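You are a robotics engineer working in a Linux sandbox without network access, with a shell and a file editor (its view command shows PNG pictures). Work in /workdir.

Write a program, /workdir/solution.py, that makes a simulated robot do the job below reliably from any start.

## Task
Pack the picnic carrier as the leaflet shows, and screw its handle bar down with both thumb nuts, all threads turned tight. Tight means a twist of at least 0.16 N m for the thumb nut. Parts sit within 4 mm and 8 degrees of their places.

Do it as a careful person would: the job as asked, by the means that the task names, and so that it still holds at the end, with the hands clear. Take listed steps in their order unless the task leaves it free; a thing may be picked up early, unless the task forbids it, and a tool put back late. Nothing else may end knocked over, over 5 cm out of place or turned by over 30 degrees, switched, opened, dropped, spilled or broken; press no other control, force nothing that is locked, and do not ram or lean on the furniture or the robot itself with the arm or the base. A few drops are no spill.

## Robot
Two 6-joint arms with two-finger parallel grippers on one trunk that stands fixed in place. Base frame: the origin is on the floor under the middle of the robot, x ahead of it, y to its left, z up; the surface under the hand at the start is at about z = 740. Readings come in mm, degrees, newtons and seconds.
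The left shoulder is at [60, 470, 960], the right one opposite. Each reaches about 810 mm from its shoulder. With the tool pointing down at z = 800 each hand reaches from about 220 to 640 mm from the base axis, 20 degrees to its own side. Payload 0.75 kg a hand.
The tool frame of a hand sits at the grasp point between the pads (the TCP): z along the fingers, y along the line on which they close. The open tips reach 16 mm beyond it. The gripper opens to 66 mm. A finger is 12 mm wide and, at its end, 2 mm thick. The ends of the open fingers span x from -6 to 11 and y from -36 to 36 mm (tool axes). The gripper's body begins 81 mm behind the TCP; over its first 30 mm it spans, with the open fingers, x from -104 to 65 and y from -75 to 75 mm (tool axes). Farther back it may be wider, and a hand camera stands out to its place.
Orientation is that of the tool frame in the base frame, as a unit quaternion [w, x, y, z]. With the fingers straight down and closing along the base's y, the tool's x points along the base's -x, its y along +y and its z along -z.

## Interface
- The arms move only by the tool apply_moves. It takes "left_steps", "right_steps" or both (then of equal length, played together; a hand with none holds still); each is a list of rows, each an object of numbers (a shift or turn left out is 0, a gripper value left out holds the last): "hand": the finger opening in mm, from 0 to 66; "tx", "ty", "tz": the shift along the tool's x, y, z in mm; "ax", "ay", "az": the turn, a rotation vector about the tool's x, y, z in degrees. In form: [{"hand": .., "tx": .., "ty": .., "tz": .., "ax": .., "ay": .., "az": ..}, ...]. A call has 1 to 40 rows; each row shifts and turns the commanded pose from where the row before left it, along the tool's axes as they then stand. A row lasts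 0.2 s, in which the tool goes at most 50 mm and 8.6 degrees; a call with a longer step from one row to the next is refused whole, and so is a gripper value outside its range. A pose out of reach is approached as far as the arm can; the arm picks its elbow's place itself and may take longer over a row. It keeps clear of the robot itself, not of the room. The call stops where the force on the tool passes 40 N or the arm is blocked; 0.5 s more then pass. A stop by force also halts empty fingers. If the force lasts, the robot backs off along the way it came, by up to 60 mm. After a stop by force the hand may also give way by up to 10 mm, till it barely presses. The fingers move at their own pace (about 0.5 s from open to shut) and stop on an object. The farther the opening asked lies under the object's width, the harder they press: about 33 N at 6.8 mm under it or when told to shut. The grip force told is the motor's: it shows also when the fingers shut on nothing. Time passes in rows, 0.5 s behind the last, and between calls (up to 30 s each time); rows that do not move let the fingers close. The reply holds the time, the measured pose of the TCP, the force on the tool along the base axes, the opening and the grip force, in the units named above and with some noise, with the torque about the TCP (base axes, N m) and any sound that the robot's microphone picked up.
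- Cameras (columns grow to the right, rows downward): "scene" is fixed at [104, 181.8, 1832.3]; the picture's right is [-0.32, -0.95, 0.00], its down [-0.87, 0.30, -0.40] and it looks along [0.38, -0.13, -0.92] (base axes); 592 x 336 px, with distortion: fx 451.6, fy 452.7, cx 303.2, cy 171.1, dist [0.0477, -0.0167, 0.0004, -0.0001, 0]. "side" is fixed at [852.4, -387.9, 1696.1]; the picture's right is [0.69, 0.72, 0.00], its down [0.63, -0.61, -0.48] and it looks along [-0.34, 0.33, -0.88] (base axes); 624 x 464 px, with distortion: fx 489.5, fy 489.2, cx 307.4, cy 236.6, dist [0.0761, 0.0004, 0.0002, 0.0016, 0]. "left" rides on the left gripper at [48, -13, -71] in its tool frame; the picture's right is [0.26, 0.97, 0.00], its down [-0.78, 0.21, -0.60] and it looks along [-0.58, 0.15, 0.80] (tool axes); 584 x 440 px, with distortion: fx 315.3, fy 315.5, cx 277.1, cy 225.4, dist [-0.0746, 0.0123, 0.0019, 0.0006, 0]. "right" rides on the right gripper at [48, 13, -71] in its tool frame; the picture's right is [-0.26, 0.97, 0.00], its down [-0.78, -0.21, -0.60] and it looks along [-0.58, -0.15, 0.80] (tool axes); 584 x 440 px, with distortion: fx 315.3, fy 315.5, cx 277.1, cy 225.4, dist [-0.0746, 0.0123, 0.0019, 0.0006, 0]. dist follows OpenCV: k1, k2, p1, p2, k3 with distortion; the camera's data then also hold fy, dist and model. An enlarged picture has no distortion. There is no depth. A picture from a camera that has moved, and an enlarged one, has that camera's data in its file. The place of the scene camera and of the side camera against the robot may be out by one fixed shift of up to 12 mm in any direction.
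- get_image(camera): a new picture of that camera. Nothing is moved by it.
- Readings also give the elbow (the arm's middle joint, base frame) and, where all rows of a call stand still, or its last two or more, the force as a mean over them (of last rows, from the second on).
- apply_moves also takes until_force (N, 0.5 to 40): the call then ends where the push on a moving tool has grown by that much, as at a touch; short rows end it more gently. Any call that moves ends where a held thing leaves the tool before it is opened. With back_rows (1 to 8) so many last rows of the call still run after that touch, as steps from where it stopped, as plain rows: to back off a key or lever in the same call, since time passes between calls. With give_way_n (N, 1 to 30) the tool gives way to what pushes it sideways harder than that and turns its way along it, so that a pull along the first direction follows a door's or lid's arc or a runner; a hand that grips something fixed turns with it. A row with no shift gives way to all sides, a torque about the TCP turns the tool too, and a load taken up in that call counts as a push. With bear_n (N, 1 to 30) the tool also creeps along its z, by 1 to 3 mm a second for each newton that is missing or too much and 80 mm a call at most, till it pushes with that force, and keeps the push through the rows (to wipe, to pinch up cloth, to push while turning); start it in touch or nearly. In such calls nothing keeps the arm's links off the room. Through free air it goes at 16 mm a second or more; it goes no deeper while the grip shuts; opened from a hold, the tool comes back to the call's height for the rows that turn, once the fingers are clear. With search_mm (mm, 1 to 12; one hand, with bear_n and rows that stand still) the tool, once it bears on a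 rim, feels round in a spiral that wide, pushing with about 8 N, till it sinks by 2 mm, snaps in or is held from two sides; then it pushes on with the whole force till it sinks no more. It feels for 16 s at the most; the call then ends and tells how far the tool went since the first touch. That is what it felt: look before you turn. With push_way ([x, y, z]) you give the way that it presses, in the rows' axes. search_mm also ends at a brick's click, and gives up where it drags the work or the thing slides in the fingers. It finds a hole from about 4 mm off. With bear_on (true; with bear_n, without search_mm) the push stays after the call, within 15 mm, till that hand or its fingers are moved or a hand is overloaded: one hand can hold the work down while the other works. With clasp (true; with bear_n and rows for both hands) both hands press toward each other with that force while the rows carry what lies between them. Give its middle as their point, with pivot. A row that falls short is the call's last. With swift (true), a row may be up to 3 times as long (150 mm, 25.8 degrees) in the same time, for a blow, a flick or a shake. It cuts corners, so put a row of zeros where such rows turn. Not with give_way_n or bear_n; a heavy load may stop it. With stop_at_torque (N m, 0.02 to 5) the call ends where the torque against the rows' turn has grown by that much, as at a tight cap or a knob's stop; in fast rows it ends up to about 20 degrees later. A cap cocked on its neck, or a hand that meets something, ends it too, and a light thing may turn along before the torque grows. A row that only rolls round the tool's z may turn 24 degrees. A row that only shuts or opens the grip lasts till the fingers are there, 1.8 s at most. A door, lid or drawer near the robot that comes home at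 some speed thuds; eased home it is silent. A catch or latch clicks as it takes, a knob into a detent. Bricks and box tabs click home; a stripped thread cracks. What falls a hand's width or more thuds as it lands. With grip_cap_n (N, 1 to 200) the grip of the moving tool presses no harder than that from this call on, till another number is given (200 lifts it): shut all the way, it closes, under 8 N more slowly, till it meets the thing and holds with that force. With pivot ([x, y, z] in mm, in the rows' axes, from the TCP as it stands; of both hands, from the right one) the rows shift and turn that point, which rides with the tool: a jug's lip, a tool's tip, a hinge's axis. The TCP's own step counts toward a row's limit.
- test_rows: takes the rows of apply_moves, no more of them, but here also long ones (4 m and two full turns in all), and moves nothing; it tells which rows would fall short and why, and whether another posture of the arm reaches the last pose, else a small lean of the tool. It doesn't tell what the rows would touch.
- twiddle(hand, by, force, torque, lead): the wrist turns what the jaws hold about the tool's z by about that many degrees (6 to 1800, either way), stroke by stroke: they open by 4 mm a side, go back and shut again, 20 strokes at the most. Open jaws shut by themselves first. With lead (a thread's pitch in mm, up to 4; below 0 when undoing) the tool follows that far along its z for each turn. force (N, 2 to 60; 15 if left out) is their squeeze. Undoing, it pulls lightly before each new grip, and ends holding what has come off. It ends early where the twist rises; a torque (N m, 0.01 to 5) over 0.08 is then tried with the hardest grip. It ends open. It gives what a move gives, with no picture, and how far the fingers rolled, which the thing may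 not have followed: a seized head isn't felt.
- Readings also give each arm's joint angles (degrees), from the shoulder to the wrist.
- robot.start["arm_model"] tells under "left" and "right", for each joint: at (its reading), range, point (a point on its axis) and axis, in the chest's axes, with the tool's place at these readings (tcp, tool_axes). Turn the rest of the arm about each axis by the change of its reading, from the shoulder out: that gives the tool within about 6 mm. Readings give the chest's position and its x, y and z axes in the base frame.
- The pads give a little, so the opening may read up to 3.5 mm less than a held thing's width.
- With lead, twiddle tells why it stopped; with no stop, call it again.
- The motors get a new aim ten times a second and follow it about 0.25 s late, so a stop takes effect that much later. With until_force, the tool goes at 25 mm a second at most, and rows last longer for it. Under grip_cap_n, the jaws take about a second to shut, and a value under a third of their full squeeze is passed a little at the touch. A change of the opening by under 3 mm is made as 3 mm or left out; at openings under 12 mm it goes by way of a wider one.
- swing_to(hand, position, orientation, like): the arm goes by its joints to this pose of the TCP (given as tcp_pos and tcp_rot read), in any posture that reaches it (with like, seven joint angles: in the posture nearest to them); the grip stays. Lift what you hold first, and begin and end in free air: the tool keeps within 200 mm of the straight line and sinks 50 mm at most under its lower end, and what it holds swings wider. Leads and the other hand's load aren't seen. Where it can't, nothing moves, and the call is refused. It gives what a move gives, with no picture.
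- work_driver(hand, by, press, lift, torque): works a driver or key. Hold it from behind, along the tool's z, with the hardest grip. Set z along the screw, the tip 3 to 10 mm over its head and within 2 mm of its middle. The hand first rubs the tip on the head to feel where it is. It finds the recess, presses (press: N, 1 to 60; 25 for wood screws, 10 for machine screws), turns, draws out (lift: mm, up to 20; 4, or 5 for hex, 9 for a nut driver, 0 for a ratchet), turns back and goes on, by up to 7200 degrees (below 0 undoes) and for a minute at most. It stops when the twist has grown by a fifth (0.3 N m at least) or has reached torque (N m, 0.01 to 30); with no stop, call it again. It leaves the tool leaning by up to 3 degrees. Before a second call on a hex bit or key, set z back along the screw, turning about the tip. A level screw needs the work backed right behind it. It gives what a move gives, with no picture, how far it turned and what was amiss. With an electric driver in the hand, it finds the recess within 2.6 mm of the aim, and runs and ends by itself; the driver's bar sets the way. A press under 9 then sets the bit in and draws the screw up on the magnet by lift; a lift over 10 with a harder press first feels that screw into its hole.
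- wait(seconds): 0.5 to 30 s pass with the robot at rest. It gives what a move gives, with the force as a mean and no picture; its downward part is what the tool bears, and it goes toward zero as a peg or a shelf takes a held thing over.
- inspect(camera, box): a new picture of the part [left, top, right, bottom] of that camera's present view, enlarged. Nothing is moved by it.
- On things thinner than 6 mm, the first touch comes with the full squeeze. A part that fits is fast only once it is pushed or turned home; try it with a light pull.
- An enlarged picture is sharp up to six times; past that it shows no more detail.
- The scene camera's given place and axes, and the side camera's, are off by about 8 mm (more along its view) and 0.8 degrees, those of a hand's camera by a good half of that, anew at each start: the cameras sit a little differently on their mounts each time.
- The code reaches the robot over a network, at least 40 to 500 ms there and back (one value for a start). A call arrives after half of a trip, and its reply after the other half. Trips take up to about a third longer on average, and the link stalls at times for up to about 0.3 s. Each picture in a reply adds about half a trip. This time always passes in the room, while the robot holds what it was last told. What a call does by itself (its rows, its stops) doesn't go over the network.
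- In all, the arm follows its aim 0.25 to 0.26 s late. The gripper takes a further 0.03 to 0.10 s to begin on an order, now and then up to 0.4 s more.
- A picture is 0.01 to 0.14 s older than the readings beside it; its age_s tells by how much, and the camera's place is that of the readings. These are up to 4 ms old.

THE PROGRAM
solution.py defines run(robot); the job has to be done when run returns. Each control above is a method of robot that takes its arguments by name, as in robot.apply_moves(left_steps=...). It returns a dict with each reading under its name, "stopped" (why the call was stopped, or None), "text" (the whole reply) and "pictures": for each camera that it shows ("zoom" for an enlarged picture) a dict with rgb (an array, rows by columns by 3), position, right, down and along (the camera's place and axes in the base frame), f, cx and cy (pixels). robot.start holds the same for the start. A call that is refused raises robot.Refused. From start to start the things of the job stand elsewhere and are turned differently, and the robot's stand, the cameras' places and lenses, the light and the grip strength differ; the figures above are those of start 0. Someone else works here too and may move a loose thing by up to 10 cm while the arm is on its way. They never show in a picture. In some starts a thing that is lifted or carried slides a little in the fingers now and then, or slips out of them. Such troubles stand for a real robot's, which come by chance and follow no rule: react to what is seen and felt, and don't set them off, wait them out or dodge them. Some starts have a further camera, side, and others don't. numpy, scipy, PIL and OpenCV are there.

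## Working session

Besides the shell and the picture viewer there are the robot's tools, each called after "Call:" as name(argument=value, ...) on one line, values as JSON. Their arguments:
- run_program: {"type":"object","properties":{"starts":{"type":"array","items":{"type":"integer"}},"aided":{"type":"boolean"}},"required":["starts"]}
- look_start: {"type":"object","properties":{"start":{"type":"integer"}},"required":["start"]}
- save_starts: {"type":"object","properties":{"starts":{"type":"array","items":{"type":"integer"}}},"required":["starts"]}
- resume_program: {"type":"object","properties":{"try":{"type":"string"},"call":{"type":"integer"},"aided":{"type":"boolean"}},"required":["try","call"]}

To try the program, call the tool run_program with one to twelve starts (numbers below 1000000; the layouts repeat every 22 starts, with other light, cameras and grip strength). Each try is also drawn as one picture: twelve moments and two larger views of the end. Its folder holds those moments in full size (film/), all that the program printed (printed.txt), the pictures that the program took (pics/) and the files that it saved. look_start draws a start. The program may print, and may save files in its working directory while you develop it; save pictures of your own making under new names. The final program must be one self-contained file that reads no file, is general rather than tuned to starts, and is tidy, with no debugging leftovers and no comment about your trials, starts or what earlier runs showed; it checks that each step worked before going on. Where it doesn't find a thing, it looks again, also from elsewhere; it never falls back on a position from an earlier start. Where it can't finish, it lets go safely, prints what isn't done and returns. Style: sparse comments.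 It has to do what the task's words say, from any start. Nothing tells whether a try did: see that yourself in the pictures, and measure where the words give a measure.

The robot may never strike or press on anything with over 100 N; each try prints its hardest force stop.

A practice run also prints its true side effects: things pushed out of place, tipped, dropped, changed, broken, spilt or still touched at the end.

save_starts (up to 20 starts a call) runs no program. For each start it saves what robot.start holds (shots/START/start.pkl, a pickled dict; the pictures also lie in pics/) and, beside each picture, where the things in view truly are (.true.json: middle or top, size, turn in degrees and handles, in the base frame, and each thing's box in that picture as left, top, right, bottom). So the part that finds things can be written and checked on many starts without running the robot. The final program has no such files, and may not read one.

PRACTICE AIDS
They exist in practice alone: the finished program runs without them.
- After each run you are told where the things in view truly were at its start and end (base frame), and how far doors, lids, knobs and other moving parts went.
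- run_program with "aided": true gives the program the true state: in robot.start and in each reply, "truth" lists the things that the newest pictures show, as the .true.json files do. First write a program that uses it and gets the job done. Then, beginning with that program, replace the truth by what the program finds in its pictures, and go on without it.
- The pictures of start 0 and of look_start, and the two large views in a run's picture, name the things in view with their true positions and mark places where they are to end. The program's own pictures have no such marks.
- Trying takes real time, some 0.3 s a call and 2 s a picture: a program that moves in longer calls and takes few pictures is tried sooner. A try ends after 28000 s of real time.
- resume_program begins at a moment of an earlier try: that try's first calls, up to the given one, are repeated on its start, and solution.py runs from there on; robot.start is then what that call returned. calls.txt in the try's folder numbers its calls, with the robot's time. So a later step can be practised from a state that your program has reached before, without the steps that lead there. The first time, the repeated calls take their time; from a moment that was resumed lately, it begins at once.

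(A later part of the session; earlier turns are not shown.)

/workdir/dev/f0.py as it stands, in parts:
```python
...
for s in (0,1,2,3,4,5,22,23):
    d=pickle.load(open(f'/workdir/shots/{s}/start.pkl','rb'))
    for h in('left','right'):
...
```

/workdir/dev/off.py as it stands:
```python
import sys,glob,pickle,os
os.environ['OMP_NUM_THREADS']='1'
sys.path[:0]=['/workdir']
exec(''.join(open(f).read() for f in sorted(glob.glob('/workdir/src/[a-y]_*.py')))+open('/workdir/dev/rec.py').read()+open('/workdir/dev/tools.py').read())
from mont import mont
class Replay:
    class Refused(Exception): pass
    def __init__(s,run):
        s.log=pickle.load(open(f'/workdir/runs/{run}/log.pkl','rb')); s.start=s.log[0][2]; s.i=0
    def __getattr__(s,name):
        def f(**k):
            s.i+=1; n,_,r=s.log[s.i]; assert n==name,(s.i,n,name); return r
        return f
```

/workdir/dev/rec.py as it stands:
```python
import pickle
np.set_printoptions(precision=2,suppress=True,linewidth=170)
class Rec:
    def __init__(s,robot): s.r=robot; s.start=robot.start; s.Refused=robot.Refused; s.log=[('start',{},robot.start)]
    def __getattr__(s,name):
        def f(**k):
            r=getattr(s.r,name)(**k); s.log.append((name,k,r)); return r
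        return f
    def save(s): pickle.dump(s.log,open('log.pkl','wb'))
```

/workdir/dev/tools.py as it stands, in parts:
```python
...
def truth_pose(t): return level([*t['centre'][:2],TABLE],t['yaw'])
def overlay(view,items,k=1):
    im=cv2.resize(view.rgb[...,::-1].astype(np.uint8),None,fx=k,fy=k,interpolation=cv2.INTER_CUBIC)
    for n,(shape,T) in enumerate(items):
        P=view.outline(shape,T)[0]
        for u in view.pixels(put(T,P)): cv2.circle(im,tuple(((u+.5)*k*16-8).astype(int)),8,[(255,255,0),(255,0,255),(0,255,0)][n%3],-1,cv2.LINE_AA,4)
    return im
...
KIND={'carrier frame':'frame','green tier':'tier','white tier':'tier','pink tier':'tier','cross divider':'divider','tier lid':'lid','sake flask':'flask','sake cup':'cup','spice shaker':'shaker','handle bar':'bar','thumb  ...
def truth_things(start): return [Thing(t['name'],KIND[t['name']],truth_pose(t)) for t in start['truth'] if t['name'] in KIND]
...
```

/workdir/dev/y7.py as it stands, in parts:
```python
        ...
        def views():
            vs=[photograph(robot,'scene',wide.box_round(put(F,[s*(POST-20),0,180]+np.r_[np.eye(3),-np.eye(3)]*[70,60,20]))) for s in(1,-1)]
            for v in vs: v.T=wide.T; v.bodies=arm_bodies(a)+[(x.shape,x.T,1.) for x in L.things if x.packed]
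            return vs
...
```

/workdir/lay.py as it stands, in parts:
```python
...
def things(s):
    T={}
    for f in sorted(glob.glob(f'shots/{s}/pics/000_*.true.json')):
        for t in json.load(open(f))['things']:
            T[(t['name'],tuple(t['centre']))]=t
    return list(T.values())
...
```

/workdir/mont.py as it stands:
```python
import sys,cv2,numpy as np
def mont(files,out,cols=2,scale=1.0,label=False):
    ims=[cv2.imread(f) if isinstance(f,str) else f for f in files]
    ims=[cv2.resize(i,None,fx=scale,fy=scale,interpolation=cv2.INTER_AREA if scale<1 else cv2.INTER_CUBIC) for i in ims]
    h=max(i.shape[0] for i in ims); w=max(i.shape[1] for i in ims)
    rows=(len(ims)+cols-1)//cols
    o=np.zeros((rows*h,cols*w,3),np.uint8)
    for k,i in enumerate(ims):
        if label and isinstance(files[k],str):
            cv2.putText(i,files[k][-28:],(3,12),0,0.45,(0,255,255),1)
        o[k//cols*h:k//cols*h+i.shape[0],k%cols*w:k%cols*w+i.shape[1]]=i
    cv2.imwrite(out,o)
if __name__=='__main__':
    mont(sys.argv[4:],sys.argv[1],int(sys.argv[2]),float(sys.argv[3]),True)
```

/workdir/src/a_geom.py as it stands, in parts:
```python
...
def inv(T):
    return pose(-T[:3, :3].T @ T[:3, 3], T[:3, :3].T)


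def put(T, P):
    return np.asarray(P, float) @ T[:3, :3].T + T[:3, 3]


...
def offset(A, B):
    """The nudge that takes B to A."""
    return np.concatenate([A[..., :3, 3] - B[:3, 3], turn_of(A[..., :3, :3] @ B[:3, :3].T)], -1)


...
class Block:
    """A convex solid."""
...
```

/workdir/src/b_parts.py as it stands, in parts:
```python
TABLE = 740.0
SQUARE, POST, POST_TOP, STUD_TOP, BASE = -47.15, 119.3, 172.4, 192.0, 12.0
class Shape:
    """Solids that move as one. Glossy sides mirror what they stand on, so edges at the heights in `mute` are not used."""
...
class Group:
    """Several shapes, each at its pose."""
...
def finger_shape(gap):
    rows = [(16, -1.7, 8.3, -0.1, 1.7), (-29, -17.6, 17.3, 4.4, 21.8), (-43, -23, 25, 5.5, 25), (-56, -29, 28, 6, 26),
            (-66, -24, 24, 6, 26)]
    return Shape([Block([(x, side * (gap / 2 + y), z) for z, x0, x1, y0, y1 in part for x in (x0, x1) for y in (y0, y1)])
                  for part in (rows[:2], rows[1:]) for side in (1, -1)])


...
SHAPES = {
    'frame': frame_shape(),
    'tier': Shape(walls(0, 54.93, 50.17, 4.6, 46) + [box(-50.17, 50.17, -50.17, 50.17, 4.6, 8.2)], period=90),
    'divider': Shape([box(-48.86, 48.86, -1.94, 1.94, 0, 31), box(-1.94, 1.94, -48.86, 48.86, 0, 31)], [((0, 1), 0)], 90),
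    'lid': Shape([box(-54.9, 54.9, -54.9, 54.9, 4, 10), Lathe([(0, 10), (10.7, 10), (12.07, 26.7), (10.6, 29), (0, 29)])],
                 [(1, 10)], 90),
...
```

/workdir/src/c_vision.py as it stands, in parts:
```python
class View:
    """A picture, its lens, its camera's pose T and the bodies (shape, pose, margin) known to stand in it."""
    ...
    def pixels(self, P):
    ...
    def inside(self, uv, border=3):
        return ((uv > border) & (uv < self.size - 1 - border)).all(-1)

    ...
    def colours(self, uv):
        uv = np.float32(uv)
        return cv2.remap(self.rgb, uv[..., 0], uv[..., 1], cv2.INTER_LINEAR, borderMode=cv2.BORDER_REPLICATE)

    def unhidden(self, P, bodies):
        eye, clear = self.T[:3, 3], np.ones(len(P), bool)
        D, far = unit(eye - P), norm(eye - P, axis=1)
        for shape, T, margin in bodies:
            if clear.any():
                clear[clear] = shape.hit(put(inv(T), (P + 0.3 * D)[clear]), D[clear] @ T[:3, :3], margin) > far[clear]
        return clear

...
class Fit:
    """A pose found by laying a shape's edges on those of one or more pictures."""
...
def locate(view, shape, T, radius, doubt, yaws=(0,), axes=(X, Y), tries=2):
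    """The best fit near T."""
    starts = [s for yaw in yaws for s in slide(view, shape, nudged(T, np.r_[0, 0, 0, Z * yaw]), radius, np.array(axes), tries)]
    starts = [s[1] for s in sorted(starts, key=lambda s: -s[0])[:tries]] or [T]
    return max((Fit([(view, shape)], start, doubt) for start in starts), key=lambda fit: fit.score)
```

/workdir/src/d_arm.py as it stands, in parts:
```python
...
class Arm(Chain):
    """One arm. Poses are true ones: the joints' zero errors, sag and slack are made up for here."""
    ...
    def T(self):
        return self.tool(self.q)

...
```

View /tmp/a.png

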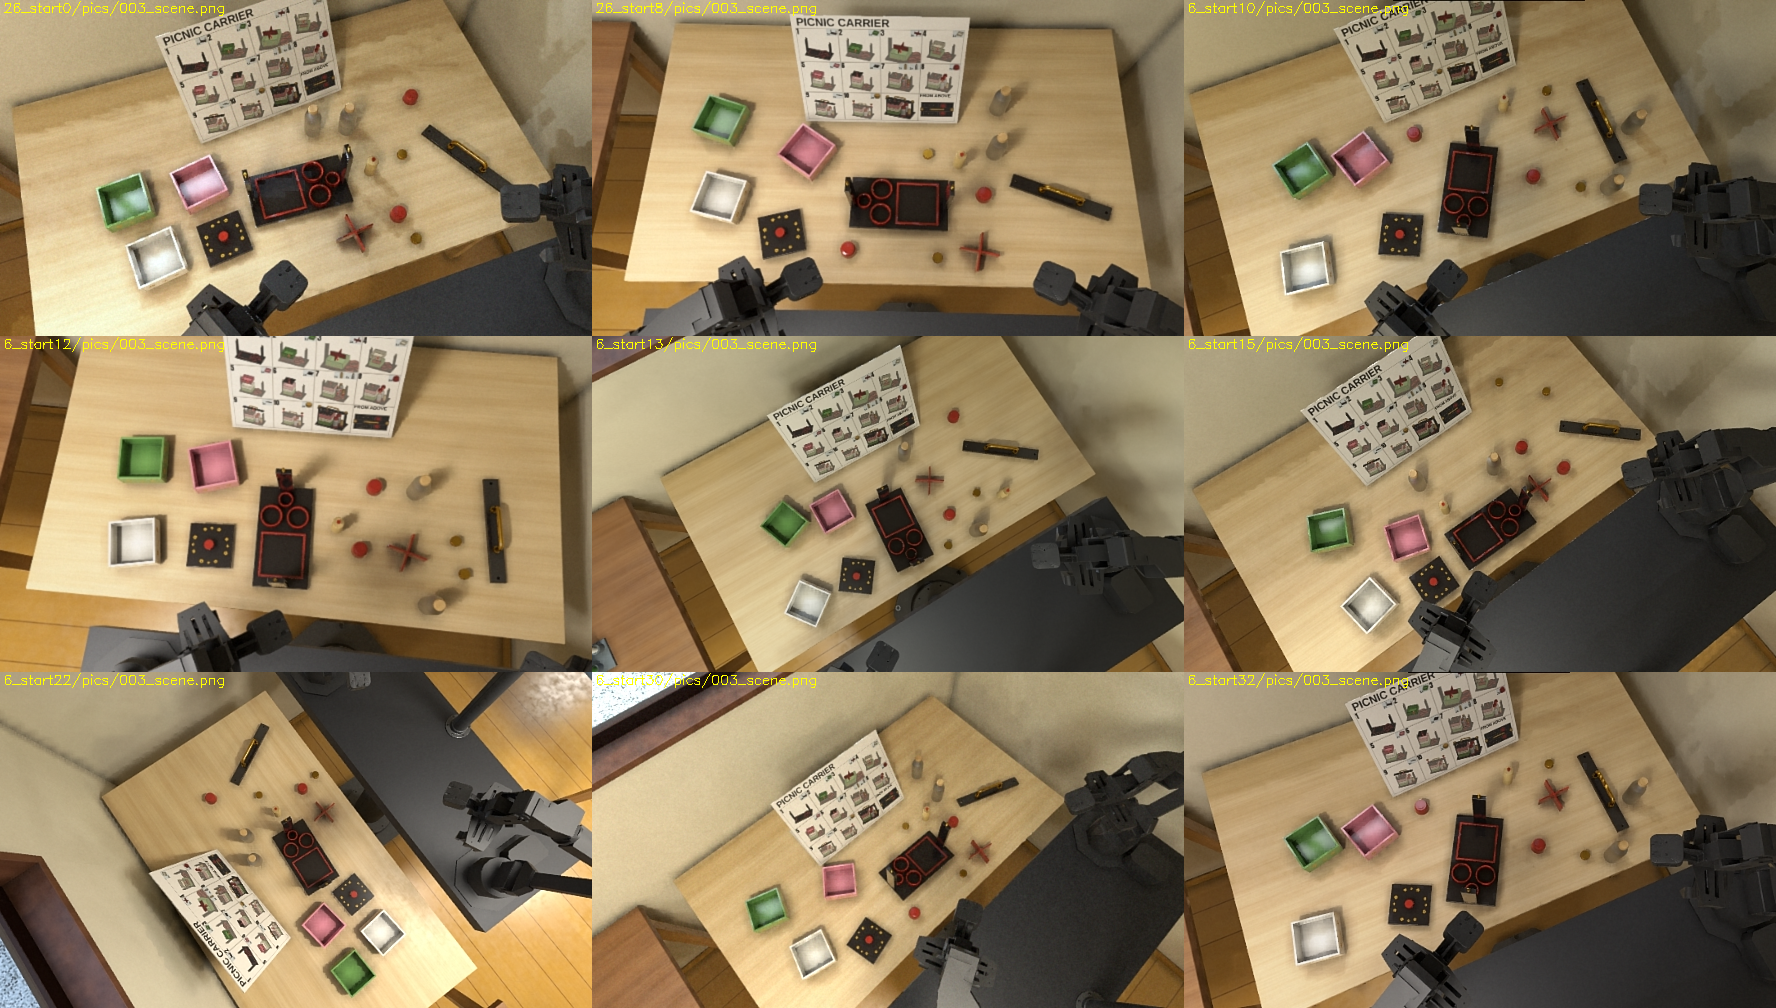

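View /tmp/b.png

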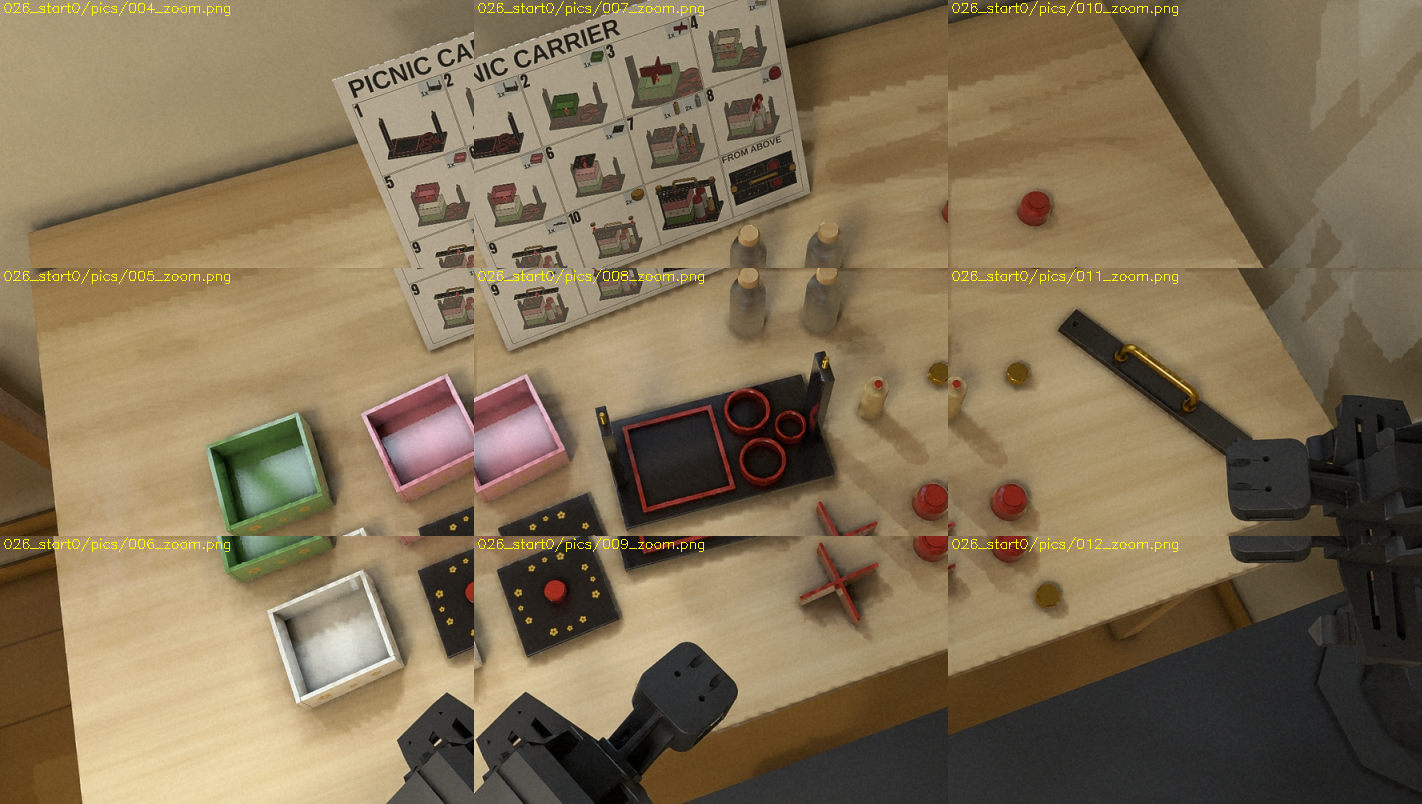

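```bash
cd /workdir; cat > dev/c1.py <<'E'
exec(open('/workdir/dev/off.py').read())
def mosaic(views):
    f=views[0].f[0]; low=np.min([-v.middle*f/v.f for v in views],0); high=np.max([(v.size-v.middle)*f/v.f for v in views],0)
    out=copy.copy(views[0]); out.middle=-low; out.size=(high-low).astype(int); out.rgb=np.zeros((*out.size[::-1],3),np.float32)
    for v in views:
        k=f/v.f[0]; cv2.warpAffine(v.rgb,np.c_[np.eye(2)*k,out.middle-k*v.middle],tuple(out.size),out.rgb,cv2.INTER_LINEAR,cv2.BORDER_TRANSPARENT)
    return out
data=[]
for run in sorted(glob.glob('/workdir/runs/026_*')):
    log=pickle.load(open(run+'/log.pkl','rb')); th=truth_things(log[0][2])
    m=mosaic([View(r['pictures']['zoom']) for n,k,r in log if n=='inspect'])
    G=Group([(t.shape,inv(th[0].T)@t.T) for t in th])
    f=locate(m,th[0].shape,th[0].T,35,np.array([20,20,10,1,1,2]),(-1.5,0,1.5)); f=Fit([(m,G)],f.T,np.array([20,20,20,2,2,2]),None,(24,16,12,8,6,4,3,2,2))
    print(run[-8:],m.size,len(th),round(f.score,2),offset(f.T,th[0].T),m.T[:3,3],m.f,[t for t in log[0][2]['truth'] if t['name']=='leaflet'])
    told=m.T; m.T=th[0].T@inv(f.T)@m.T
    cv2.imwrite(f'/tmp/mos{run.split("start")[1]}.png',overlay(m,[(G,th[0].T)]))
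    data.append((run.split('start')[1],m.rgb.astype(np.uint8),{k:v for k,v in m.__dict__.items() if k!='rgb'},[(t.name,t.kind,t.T) for t in th],log[3][2]))
pickle.dump(data,open('/tmp/mos.pkl','wb'))
E
python3 dev/c1.py
```

```text
6_start0 [1595  906] 14 0.61 [ 4.32  4.95  1.27  0.11 -0.3   0.24] [ 104.   181.8 1832.3] [1226.6 1226.6] []
_start10 [1592  904] 14 0.64 [19.31  8.55  2.77 -0.15 -0.53  0.54] [ 202.   124.9 1914.4] [1171. 1171.] []
_start12 [1595  906] 14 0.63 [-0.36 -6.09 19.89 -0.64  0.46 -0.43] [ 258.2  135.7 1889.3] [1226.6 1226.6] []
_start13 [1593  905] 14 0.65 [ 3.89  6.54  6.26  0.43  0.08 -0.3 ] [ 358.8   69.1 1897.2] [919.9 919.9] []
_start15 [1592  904] 14 0.68 [ 7.93  2.86  6.07  0.32 -0.26 -0.23] [ 193.7  173.8 1882. ] [1013.2 1013.2] []
_start22 [1593  906] 14 0.69 [-1.88  0.8   4.13 -0.03  0.04  0.54] [ 568.5  137.3 1883.9] [838.8 838.8] []
_start30 [1594  906] 14 0.7 [-12.    15.37  -4.38   0.3    0.57   1.04] [ 218.6  350.9 1866. ] [878.7 878.7] []
_start32 [1591  904] 14 0.64 [13.67 -3.49 10.38 -0.07 -0.52 -0.15] [ 156.2  158.6 1899.5] [1136.6 1136.6] []
_start34 [1593  905] 14 0.72 [  9.31 -11.42 -13.83  -0.37  -0.75   0.37] [ 730.5  395.  1832.6] [997.9 997.9] []
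6_start8 [1595  906] 14 0.64 [  3.6  -13.57  -1.4   -0.19   0.11  -0.48] [ 163.9   35.1 1898.9] [1226.6 1226.6] []
```

```bash
cd /workdir; python3 - <<'E'
import lay,json,glob
for s in list(range(20))+list(range(22,42)):
    for t in lay.things(s):
        if t['name']=='leaflet': print(s,t['centre'],t['size'],t['yaw'])
import numpy as np,pickle
A=np.array([t['centre'][:2] for s in range(20) for t in lay.things(s) if t['name']!='leaflet']); print(A.min(0),A.max(0))
for s in list(range(20))+list(range(22,42)):
    p=pickle.load(open(f'shots/{s}/start.pkl','rb'))['pictures']; print(s,np.round(p['scene']['position']),round(p['scene']['f']),'side' in p,end=' | ')
E
```

```text
4 [745.0, -60.0, 873.0] [420.0, 193.0, 265.0] -92.0
9 [817.0, 164.0, 873.0] [420.0, 193.0, 265.0] -91.0
26 [745.0, -60.0, 873.0] [420.0, 193.0, 265.0] -92.0
33 [764.0, 109.0, 873.0] [420.0, 193.0, 265.0] -89.0
[ 242. -533.] [742. 617.]
0 [ 104.  182. 1832.] 452 True | 1 [ -61.  289. 2182.] 452 True | 2 [  65.  120. 1868.] 396 True | 3 [ 326.  423. 1915.] 310 True | 4 [ 502.  -25. 1937.] 344 True | 5 [  91.  331. 1880.] 384 True | 6 [ 517.  251. 1891.] 267 True | 7 [ 165.   72. 1969.] 425 True | 8 [ 164.   35. 1899.] 452 True | 9 [ 235.   94. 1923.] 423 True | 10 [ 202.  125. 1914.] 431 True | 11 [ 671.  -56. 1934.] 412 True | 12 [ 258.  136. 1889.] 452 True | 13 [ 359.   69. 1897.] 338 True | 14 [ 115. -262. 2174.] 452 True | 15 [ 194.  174. 1882.] 372 True | 16 [ 215.  255. 1869.] 398 True | 17 [ 573.  189. 1997.] 301 True | 18 [ 166.  135. 1811.] 452 True | 19 [ 213. -104. 1950.] 395 True | 22 [ 568.  137. 1884.] 307 True | 23 [ 515.   80. 1936.] 296 True | 24 [ 597. -228. 1930.] 345 True | 25 [ 129. -173. 1925.] 354 True | 26 [ 565.  -74. 1931.] 452 True | 27 [ 399. -162. 1931.] 298 True | 28 [ 518.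  197. 1898.] 302 True | 29 [ 192.   43. 1977.] 402 True | 30 [ 219.  351. 1866.] 322 True | 31 [ 222. -199. 1873.] 420 True | 32 [ 156.  159. 1900.] 418 True | 33 [ 495.  137. 1956.] 246 True | 34 [ 730.  395. 1833.] 366 True | 35 [ 224.    4. 1882.] 433 True | 36 [ 254.  -93. 1869.] 421 True | 37 [ 179.   63. 1894.] 419 True | 38 [ 158.  -95. 1903.] 452 True | 39 [ 154.  367. 1937.] 308 True | 40 [ 157.  177. 1802.] 436 True | 41 [ 104.   21. 1926.] 452 True | 
```

View /tmp/mos34.png

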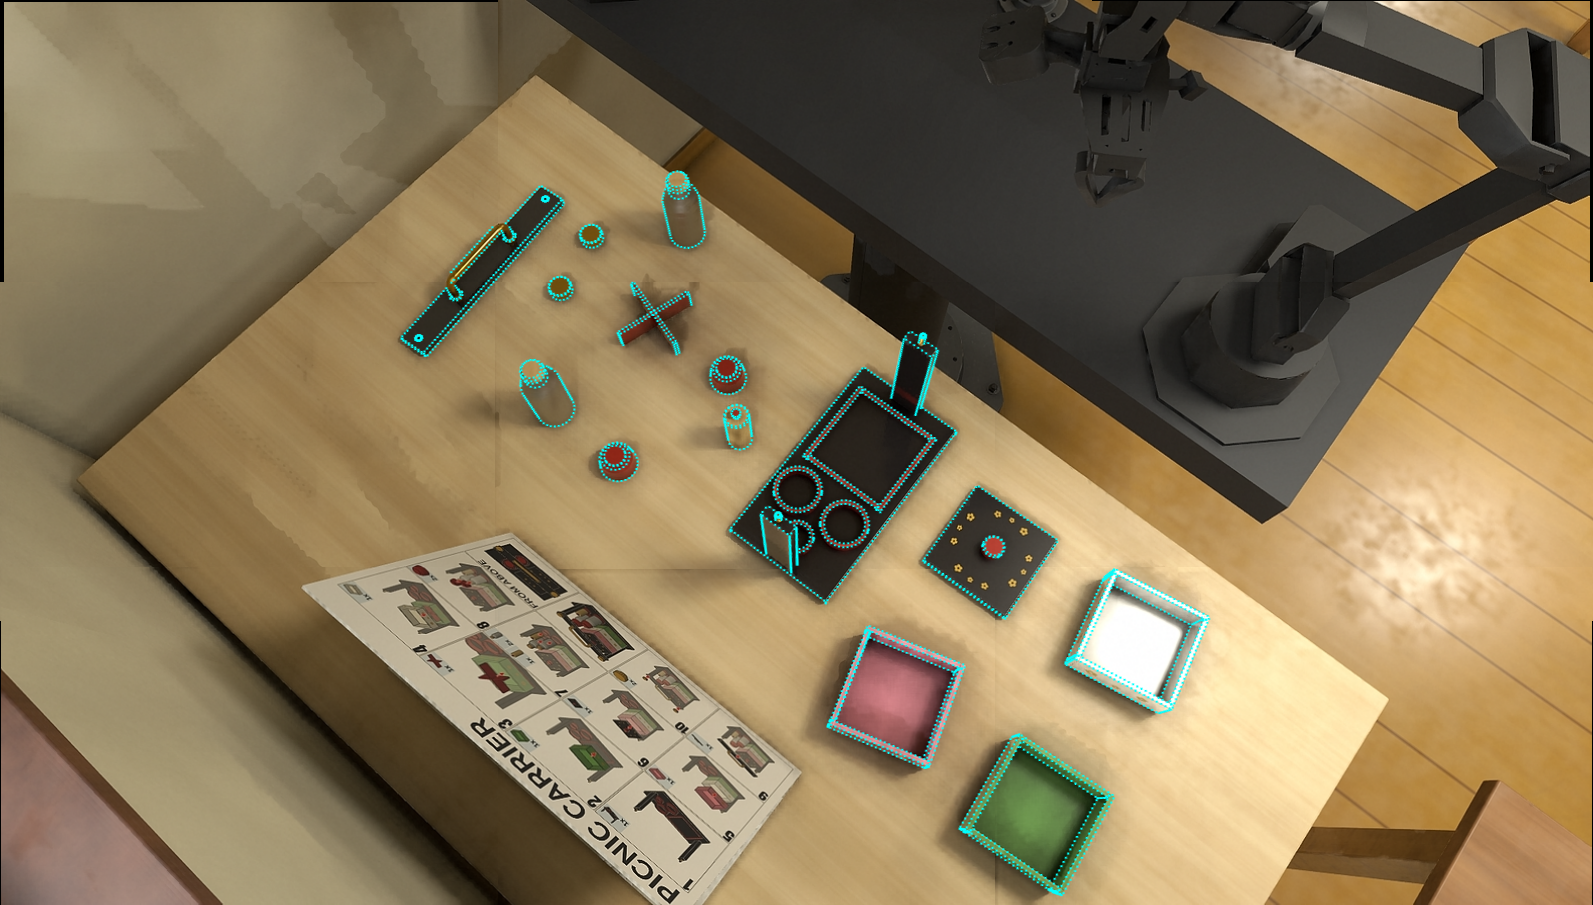

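```bash
cd /workdir; cat > dev/c2.py <<'E'
exec(open('/workdir/dev/off.py').read())
import lay
def circle(r,z,n=8,x=0,y=0): return [(x+r*np.cos(a),y+r*np.sin(a),z) for a in np.arange(n)*2*np.pi/n]
def square(h,z,x=0,ts=(-.6,0,.6)): return [(x+a,b,z) for t in ts for a,b in((h,t*h),(-h,t*h),(t*h,h),(t*h,-h))]
MARKS={'frame':{'red':square(52.6,18.2,SQUARE)+circle(25,29.3,6,47,33.06)+circle(25,29.3,6,47,-33.06)+circle(16.5,29.3,4,91),'black':square(30,12,SQUARE,(0,))+[(x,y,12) for x in(-115,-50,15,85,115) for y in(-62,62)]},
'tier':{'own':square(52.55,46),'floor':square(30,8.2,0,(-.6,.6)),'wall':square(50.1,30,0,(-.5,.5))},
'lid':{'black':circle(24,10)+circle(68,10,8)[1::2],'red':circle(5,29,3)},
'bar':{'black':[(x,y,10.5) for x in(-105,-80,80,105) for y in(-10,10)],'gold':[(x,0,48.7) for x in(-30,0,30)]},
'divider':{'red':circle(15,31,4)+circle(30,31,4)+circle(44,31,4)},
'cup':{'red':circle(7,29,3)+circle(17.6,22.6,6)},'nut':{'gold':circle(8,16,5)},
'flask':{'grey':circle(22,55)+circle(16,90,6),'cork':circle(6,116,3)},'shaker':{'red':circle(1.5,80,3),'straw':circle(14.1,45)+circle(9.5,71.5,6)}}
def feat(rgb):
    L=np.log(rgb+8); return np.stack([L.mean(-1),L[...,0]-L[...,1],L[...,2]-L[...,1]],-1)
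def wood(v):
    P=np.mgrid[260:700:10,-520:600:10,TABLE:TABLE+1].reshape(3,-1).T; uv=v.pixels(P); uv=uv[v.inside(uv)]
    c=v.colours(uv[None])[0]; c=c[c.sum(1)>np.percentile(c.sum(1),30)]; return np.median(c,0)
S={}
def gather(v,th,src):
    w=wood(v); S.setdefault(('wood','',src),[]).append(feat(w)[None])
    for name,kind,T in th:
        for c,P in MARKS[kind].items():
            P=put(T,P); P=P[v.inside(v.pixels(P))]
            if len(P): P=P[v.unhidden(P,v.bodies+[(SHAPES[k],t,-.15) for _,k,t in th])]
            if len(P): S.setdefault((name,c,src),[]).append(feat(v.colours(v.pixels(P)[None])[0])-feat(w))
for s,rgb,d,th,_ in pickle.load(open('/tmp/mos.pkl','rb')):
    v=View.__new__(View); v.__dict__.update(d); v.rgb=rgb.astype(np.float32); gather(v,th,'mos')
for s in list(range(20))+list(range(22,42)):
    st=pickle.load(open(f'/workdir/shots/{s}/start.pkl','rb')); th=[(t['name'],KIND[t['name']],truth_pose(t)) for t in lay.things(s) if t['name'] in KIND]
    for cam in('left','right','scene'):
        v=View(st['pictures'][cam]); F=[t for t in th if t[1]=='frame'][0][2]; G=Group([(SHAPES[k],inv(F)@T) for _,k,T in th])
        if cam!='scene':
            a=Arm(type('R',(),{'start':st}),cam); v.bodies=[(finger_shape(66),a.read,6.)]
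        f=locate(v,G,F,30,np.array([20,20,20,4,4,4]),(-3,0,3)); f=Fit([(v,G)],f.T,np.array([20,20,20,4,4,4]),None,(16,12,8,6,4,3,2,2))
        if f.score>.4:
            v.T=F@inv(f.T)@v.T; v.bodies=[(b,F@inv(f.T)@T,m) for b,T,m in v.bodies]; gather(v,th,'hand' if cam!='scene' else cam)
pickle.dump(S,open('/tmp/col.pkl','wb'))
for k in sorted(S):
    A=np.vstack(S[k]); print(f'{k[0]:14}{k[1]:6}{k[2]:6}{len(S[k]):4}',*[np.percentile(A[:,i],(5,50,95)) for i in range(3)])
E
time python3 dev/c2.py
```

```text
carrier frame black hand    77 [-1.55 -1.24  0.06] [-0.23 -0.05  0.01] [0.07 0.18 0.38]
carrier frame black mos     10 [-1.58 -1.39 -1.13] [-0.07 -0.03  0.02] [0.08 0.17 0.25]
carrier frame black scene   40 [-1.69 -1.37 -0.77] [-0.15 -0.02  0.18] [-0.08  0.13  0.28]
carrier frame red   hand    76 [-1.08 -0.73  0.1 ] [0.03 0.76 0.95] [-0.05  0.1   0.33]
carrier frame red   mos     10 [-1.13 -0.87 -0.64] [0.64 0.83 0.96] [-0.01  0.07  0.15]
carrier frame red   scene   40 [-1.47 -0.95 -0.62] [-0.14  0.46  0.63] [0.06 0.14 0.28]
cross divider red   hand    50 [-0.94 -0.71 -0.52] [0.54 0.79 0.98] [-0.12 -0.01  0.15]
cross divider red   mos     10 [-1.07 -0.94 -0.78] [0.68 0.84 0.96] [-0.14 -0.05  0.07]
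cross divider red   scene   40 [-1.28 -0.76 -0.51] [-0.14  0.37  0.57] [-0.17 -0.03  0.27]
green tier    floor hand     6 [-0.64 -0.53 -0.47] [-0.54 -0.51 -0.47] [-0.44 -0.43 -0.37]
green tier    floor mos     10 [-0.74 -0.41  0.02] [-0.47 -0.42 -0.29] [-0.33 -0.18  0.21]
green tier    floor scene   40 [-0.73 -0.45  0.01] [-0.5  -0.44 -0.28] [-0.36 -0.26  0.18]
green tier    own   hand    10 [-0.29 -0.16 -0.01] [-0.43 -0.34 -0.27] [-0.3  -0.23 -0.13]
green tier    own   mos     10 [-0.3  -0.14  0.2 ] [-0.46 -0.41 -0.29] [-0.3  -0.21  0.15]
green tier    own   scene   40 [-0.36 -0.13  0.19] [-0.37 -0.29 -0.22] [-0.23 -0.13  0.11]
green tier    wall  hand     8 [-1.02 -0.73 -0.64] [-0.58 -0.52 -0.49] [-0.54 -0.44 -0.37]
green tier    wall  mos     10 [-1.09 -0.76 -0.43] [-0.58 -0.52 -0.47] [-0.5  -0.38 -0.31]
green tier    wall  scene   40 [-1.19 -0.76 -0.3 ] [-0.58 -0.5  -0.35] [-0.56 -0.4  -0.15]
handle bar    black hand    36 [-1.25 -1.06 -0.93] [-0.09 -0.06 -0.01] [0.08 0.15 0.2 ]
handle bar    black mos     10 [-1.45 -1.18 -1.06] [-0.08 -0.06  0.  ] [0.07 0.13 0.17]
handle bar    black scene   40 [-1.56 -1.22 -1.03] [-0.13 -0.05  0.02] [0.01 0.11 0.25]
handle bar    gold  hand    14 [-0.82 -0.63 -0.39] [0.07 0.13 0.19] [-0.91 -0.56 -0.29]
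handle bar    gold  mos     10 [-1.13 -0.95 -0.8 ] [0.15 0.17 0.22] [-1.26 -0.99 -0.76]
handle bar    gold  scene   40 [-1.2  -0.76 -0.31] [-0.11  0.12  0.18] [-0.9  -0.52  0.25]
pink tier     floor hand    38 [-0.32 -0.08  0.19] [0.09 0.32 0.4 ] [0.27 0.33 0.37]
pink tier     floor mos     10 [-0.42 -0.16  0.1 ] [0.1  0.32 0.36] [0.34 0.36 0.39]
pink tier     floor scene   40 [-0.84 -0.16  0.1 ] [-0.14  0.31  0.37] [0.28 0.34 0.38]
pink tier     own   hand    39 [0.02 0.21 0.38] [-0.03  0.17  0.23] [0.19 0.28 0.33]
pink tier     own   mos     10 [0.07 0.17 0.36] [0.08 0.24 0.27] [0.33 0.35 0.37]
pink tier     own   scene   40 [-0.8  0.1  0.3] [-0.12  0.17  0.23] [0.22 0.28 0.33]
pink tier     wall  hand    38 [-0.76 -0.31  0.01] [0.27 0.42 0.55] [0.26 0.32 0.37]
pink tier     wall  mos     10 [-0.66 -0.23  0.11] [0.21 0.39 0.52] [0.32 0.37 0.41]
pink tier     wall  scene   40 [-0.8  -0.28  0.07] [0.09 0.35 0.52] [0.28 0.34 0.39]
sake cup      red   hand    77 [-1.   -0.71 -0.16] [0.14 0.68 0.99] [-0.11 -0.    0.15]
sake cup      red   mos     20 [-1.04 -0.83 -0.37] [0.17 0.7  1.01] [-0.12 -0.04  0.09]
sake cup      red   scene   80 [-1.07 -0.79 -0.36] [0.06 0.55 0.96] [-0.14 -0.03  0.24]
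sake flask    cork  hand    65 [-0.13  0.02  0.14] [0.01 0.04 0.07] [-0.14 -0.09 -0.01]
sake flask    cork  mos     20 [-0.22 -0.1  -0.02] [0.03 0.06 0.08] [-0.15 -0.12 -0.05]
sake flask    cork  scene   80 [-0.44 -0.08  0.13] [-0.02  0.05  0.07] [-0.15 -0.1   0.05]
sake flask    grey  hand    76 [-0.59 -0.36 -0.14] [-0.09 -0.01  0.04] [-0.06  0.03  0.2 ]
sake flask    grey  mos     20 [-0.68 -0.48 -0.29] [-0.06 -0.    0.03] [-0.06  0.01  0.12]
sake flask    grey  scene   80 [-0.73 -0.46 -0.2 ] [-0.05  0.01  0.06] [-0.12 -0.02  0.13]
spice shaker  red   hand    27 [-0.85 -0.66  0.25] [0.08 0.72 0.99] [-0.07  0.03  0.38]
spice shaker  red   mos     10 [-0.91 -0.86 -0.8 ] [0.88 0.93 1.02] [-0.11 -0.05 -0.01]
spice shaker  red   scene   40 [-1.36 -0.95 -0.53] [-0.09  0.49  0.71] [-0.56 -0.28  0.21]
spice shaker  straw hand    31 [-0.49 -0.13  0.05] [-0.01  0.02  0.1 ] [-0.24 -0.11 -0.01]
spice shaker  straw mos     10 [-0.49 -0.17 -0.03] [0.   0.03 0.11] [-0.2  -0.13 -0.07]
spice shaker  straw scene   40 [-1.27 -0.26 -0.03] [-0.1   0.03  0.15] [-0.21 -0.11  0.22]
thumb nut     gold  hand    63 [-1.05 -0.73 -0.06] [0.02 0.14 0.19] [-1.08 -0.82 -0.57]
thumb nut     gold  mos     20 [-1.18 -1.01 -0.8 ] [0.11 0.17 0.2 ] [-1.15 -0.98 -0.77]
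thumb nut     gold  scene   80 [-1.19 -0.9  -0.21] [-0.1   0.15  0.2 ] [-1.   -0.73  0.15]
tier lid      black hand    44 [-1.47 -1.23 -0.92] [-0.11 -0.04  0.04] [0.06 0.14 0.22]
tier lid      black mos     10 [-1.35 -1.18 -0.77] [-0.1  -0.05  0.  ] [0.13 0.19 0.25]
tier lid      black scene   40 [-1.57 -1.13 -0.32] [-0.15 -0.05  0.05] [0.06 0.19 0.29]
tier lid      red   hand    36 [-0.94 -0.72 -0.59] [0.84 0.94 1.02] [-0.09 -0.03  0.04]
tier lid      red   mos     10 [-0.77 -0.69 -0.45] [0.73 0.95 1.03] [-0.03  0.03  0.16]
tier lid      red   scene   40 [-1.42 -0.65 -0.19] [-0.13  0.74  0.96] [-0.02  0.09  0.26]
white tier    floor hand    34 [0.16 0.29 0.42] [-0.17 -0.13 -0.08] [0.12 0.18 0.22]
white tier    floor mos     10 [0.15 0.25 0.59] [-0.16 -0.12 -0.09] [0.14 0.23 0.34]
white tier    floor scene   40 [-0.56  0.27  0.44] [-0.15 -0.12 -0.08] [0.15 0.21 0.28]
white tier    own   hand    35 [0.33 0.49 0.59] [-0.19 -0.13 -0.09] [0.15 0.2  0.26]
white tier    own   mos     10 [0.42 0.5  0.58] [-0.16 -0.13 -0.12] [0.21 0.24 0.33]
white tier    own   scene   40 [-0.5   0.41  0.56] [-0.16 -0.12 -0.09] [0.16 0.21 0.29]
white tier    wall  hand    32 [-0.18 -0.01  0.27] [-0.15 -0.11 -0.06] [0.08 0.14 0.2 ]
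white tier    wall  mos     10 [-0.16  0.1   0.37] [-0.13 -0.11 -0.09] [0.14 0.2  0.24]
white tier    wall  scene   40 [-0.33  0.08  0.38] [-0.14 -0.11 -0.08] [0.14 0.19 0.24]
wood                hand    78 [4.8  4.96 5.15] [0.11 0.16 0.21] [-0.37 -0.3  -0.23]
wood                mos     10 [4.81 4.96 5.1 ] [0.12 0.16 0.17] [-0.34 -0.31 -0.28]
wood                scene   40 [4.9  5.04 5.16] [0.12 0.15 0.19] [-0.35 -0.3  -0.27]
real	1m8.537s
user	1m8.356s
sys	0m0.633s
```

```bash
cd /workdir; cat > dev/c3.py <<'E'
exec(open('/workdir/dev/off.py').read())
import lay
ims=[]
for s in (4,9,26,33):
    st=pickle.load(open(f'/workdir/shots/{s}/start.pkl','rb')); th=[(t['name'],KIND[t['name']],truth_pose(t)) for t in lay.things(s) if t['name'] in KIND]
    L=truth_pose([t for t in lay.things(s) if t['name']=='leaflet'][0])
    S=Shape([Block([(x,y+d,z) for x in(-210,210) for y,z in((-96.5,0),(37,265)) for d in(0,1.)])])
    for cam in('scene','side'):
        v=View(st['pictures'][cam]); F=[t for t in th if t[1]=='frame'][0][2]; G=Group([(SHAPES[k],inv(F)@T) for _,k,T in th])
        f=locate(v,G,F,30,np.array([20,20,20,4,4,4]),(-3,0,3)); f=Fit([(v,G)],f.T,np.array([20,20,20,4,4,4]),None,(16,12,8,6,4,3,2,2)); v.T=F@inv(f.T)@v.T
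        ims.append(overlay(v,[(S,L)]))
mont(ims,'/tmp/a.png',3)
E
python3 dev/c3.py
```

```text
(no output)
```

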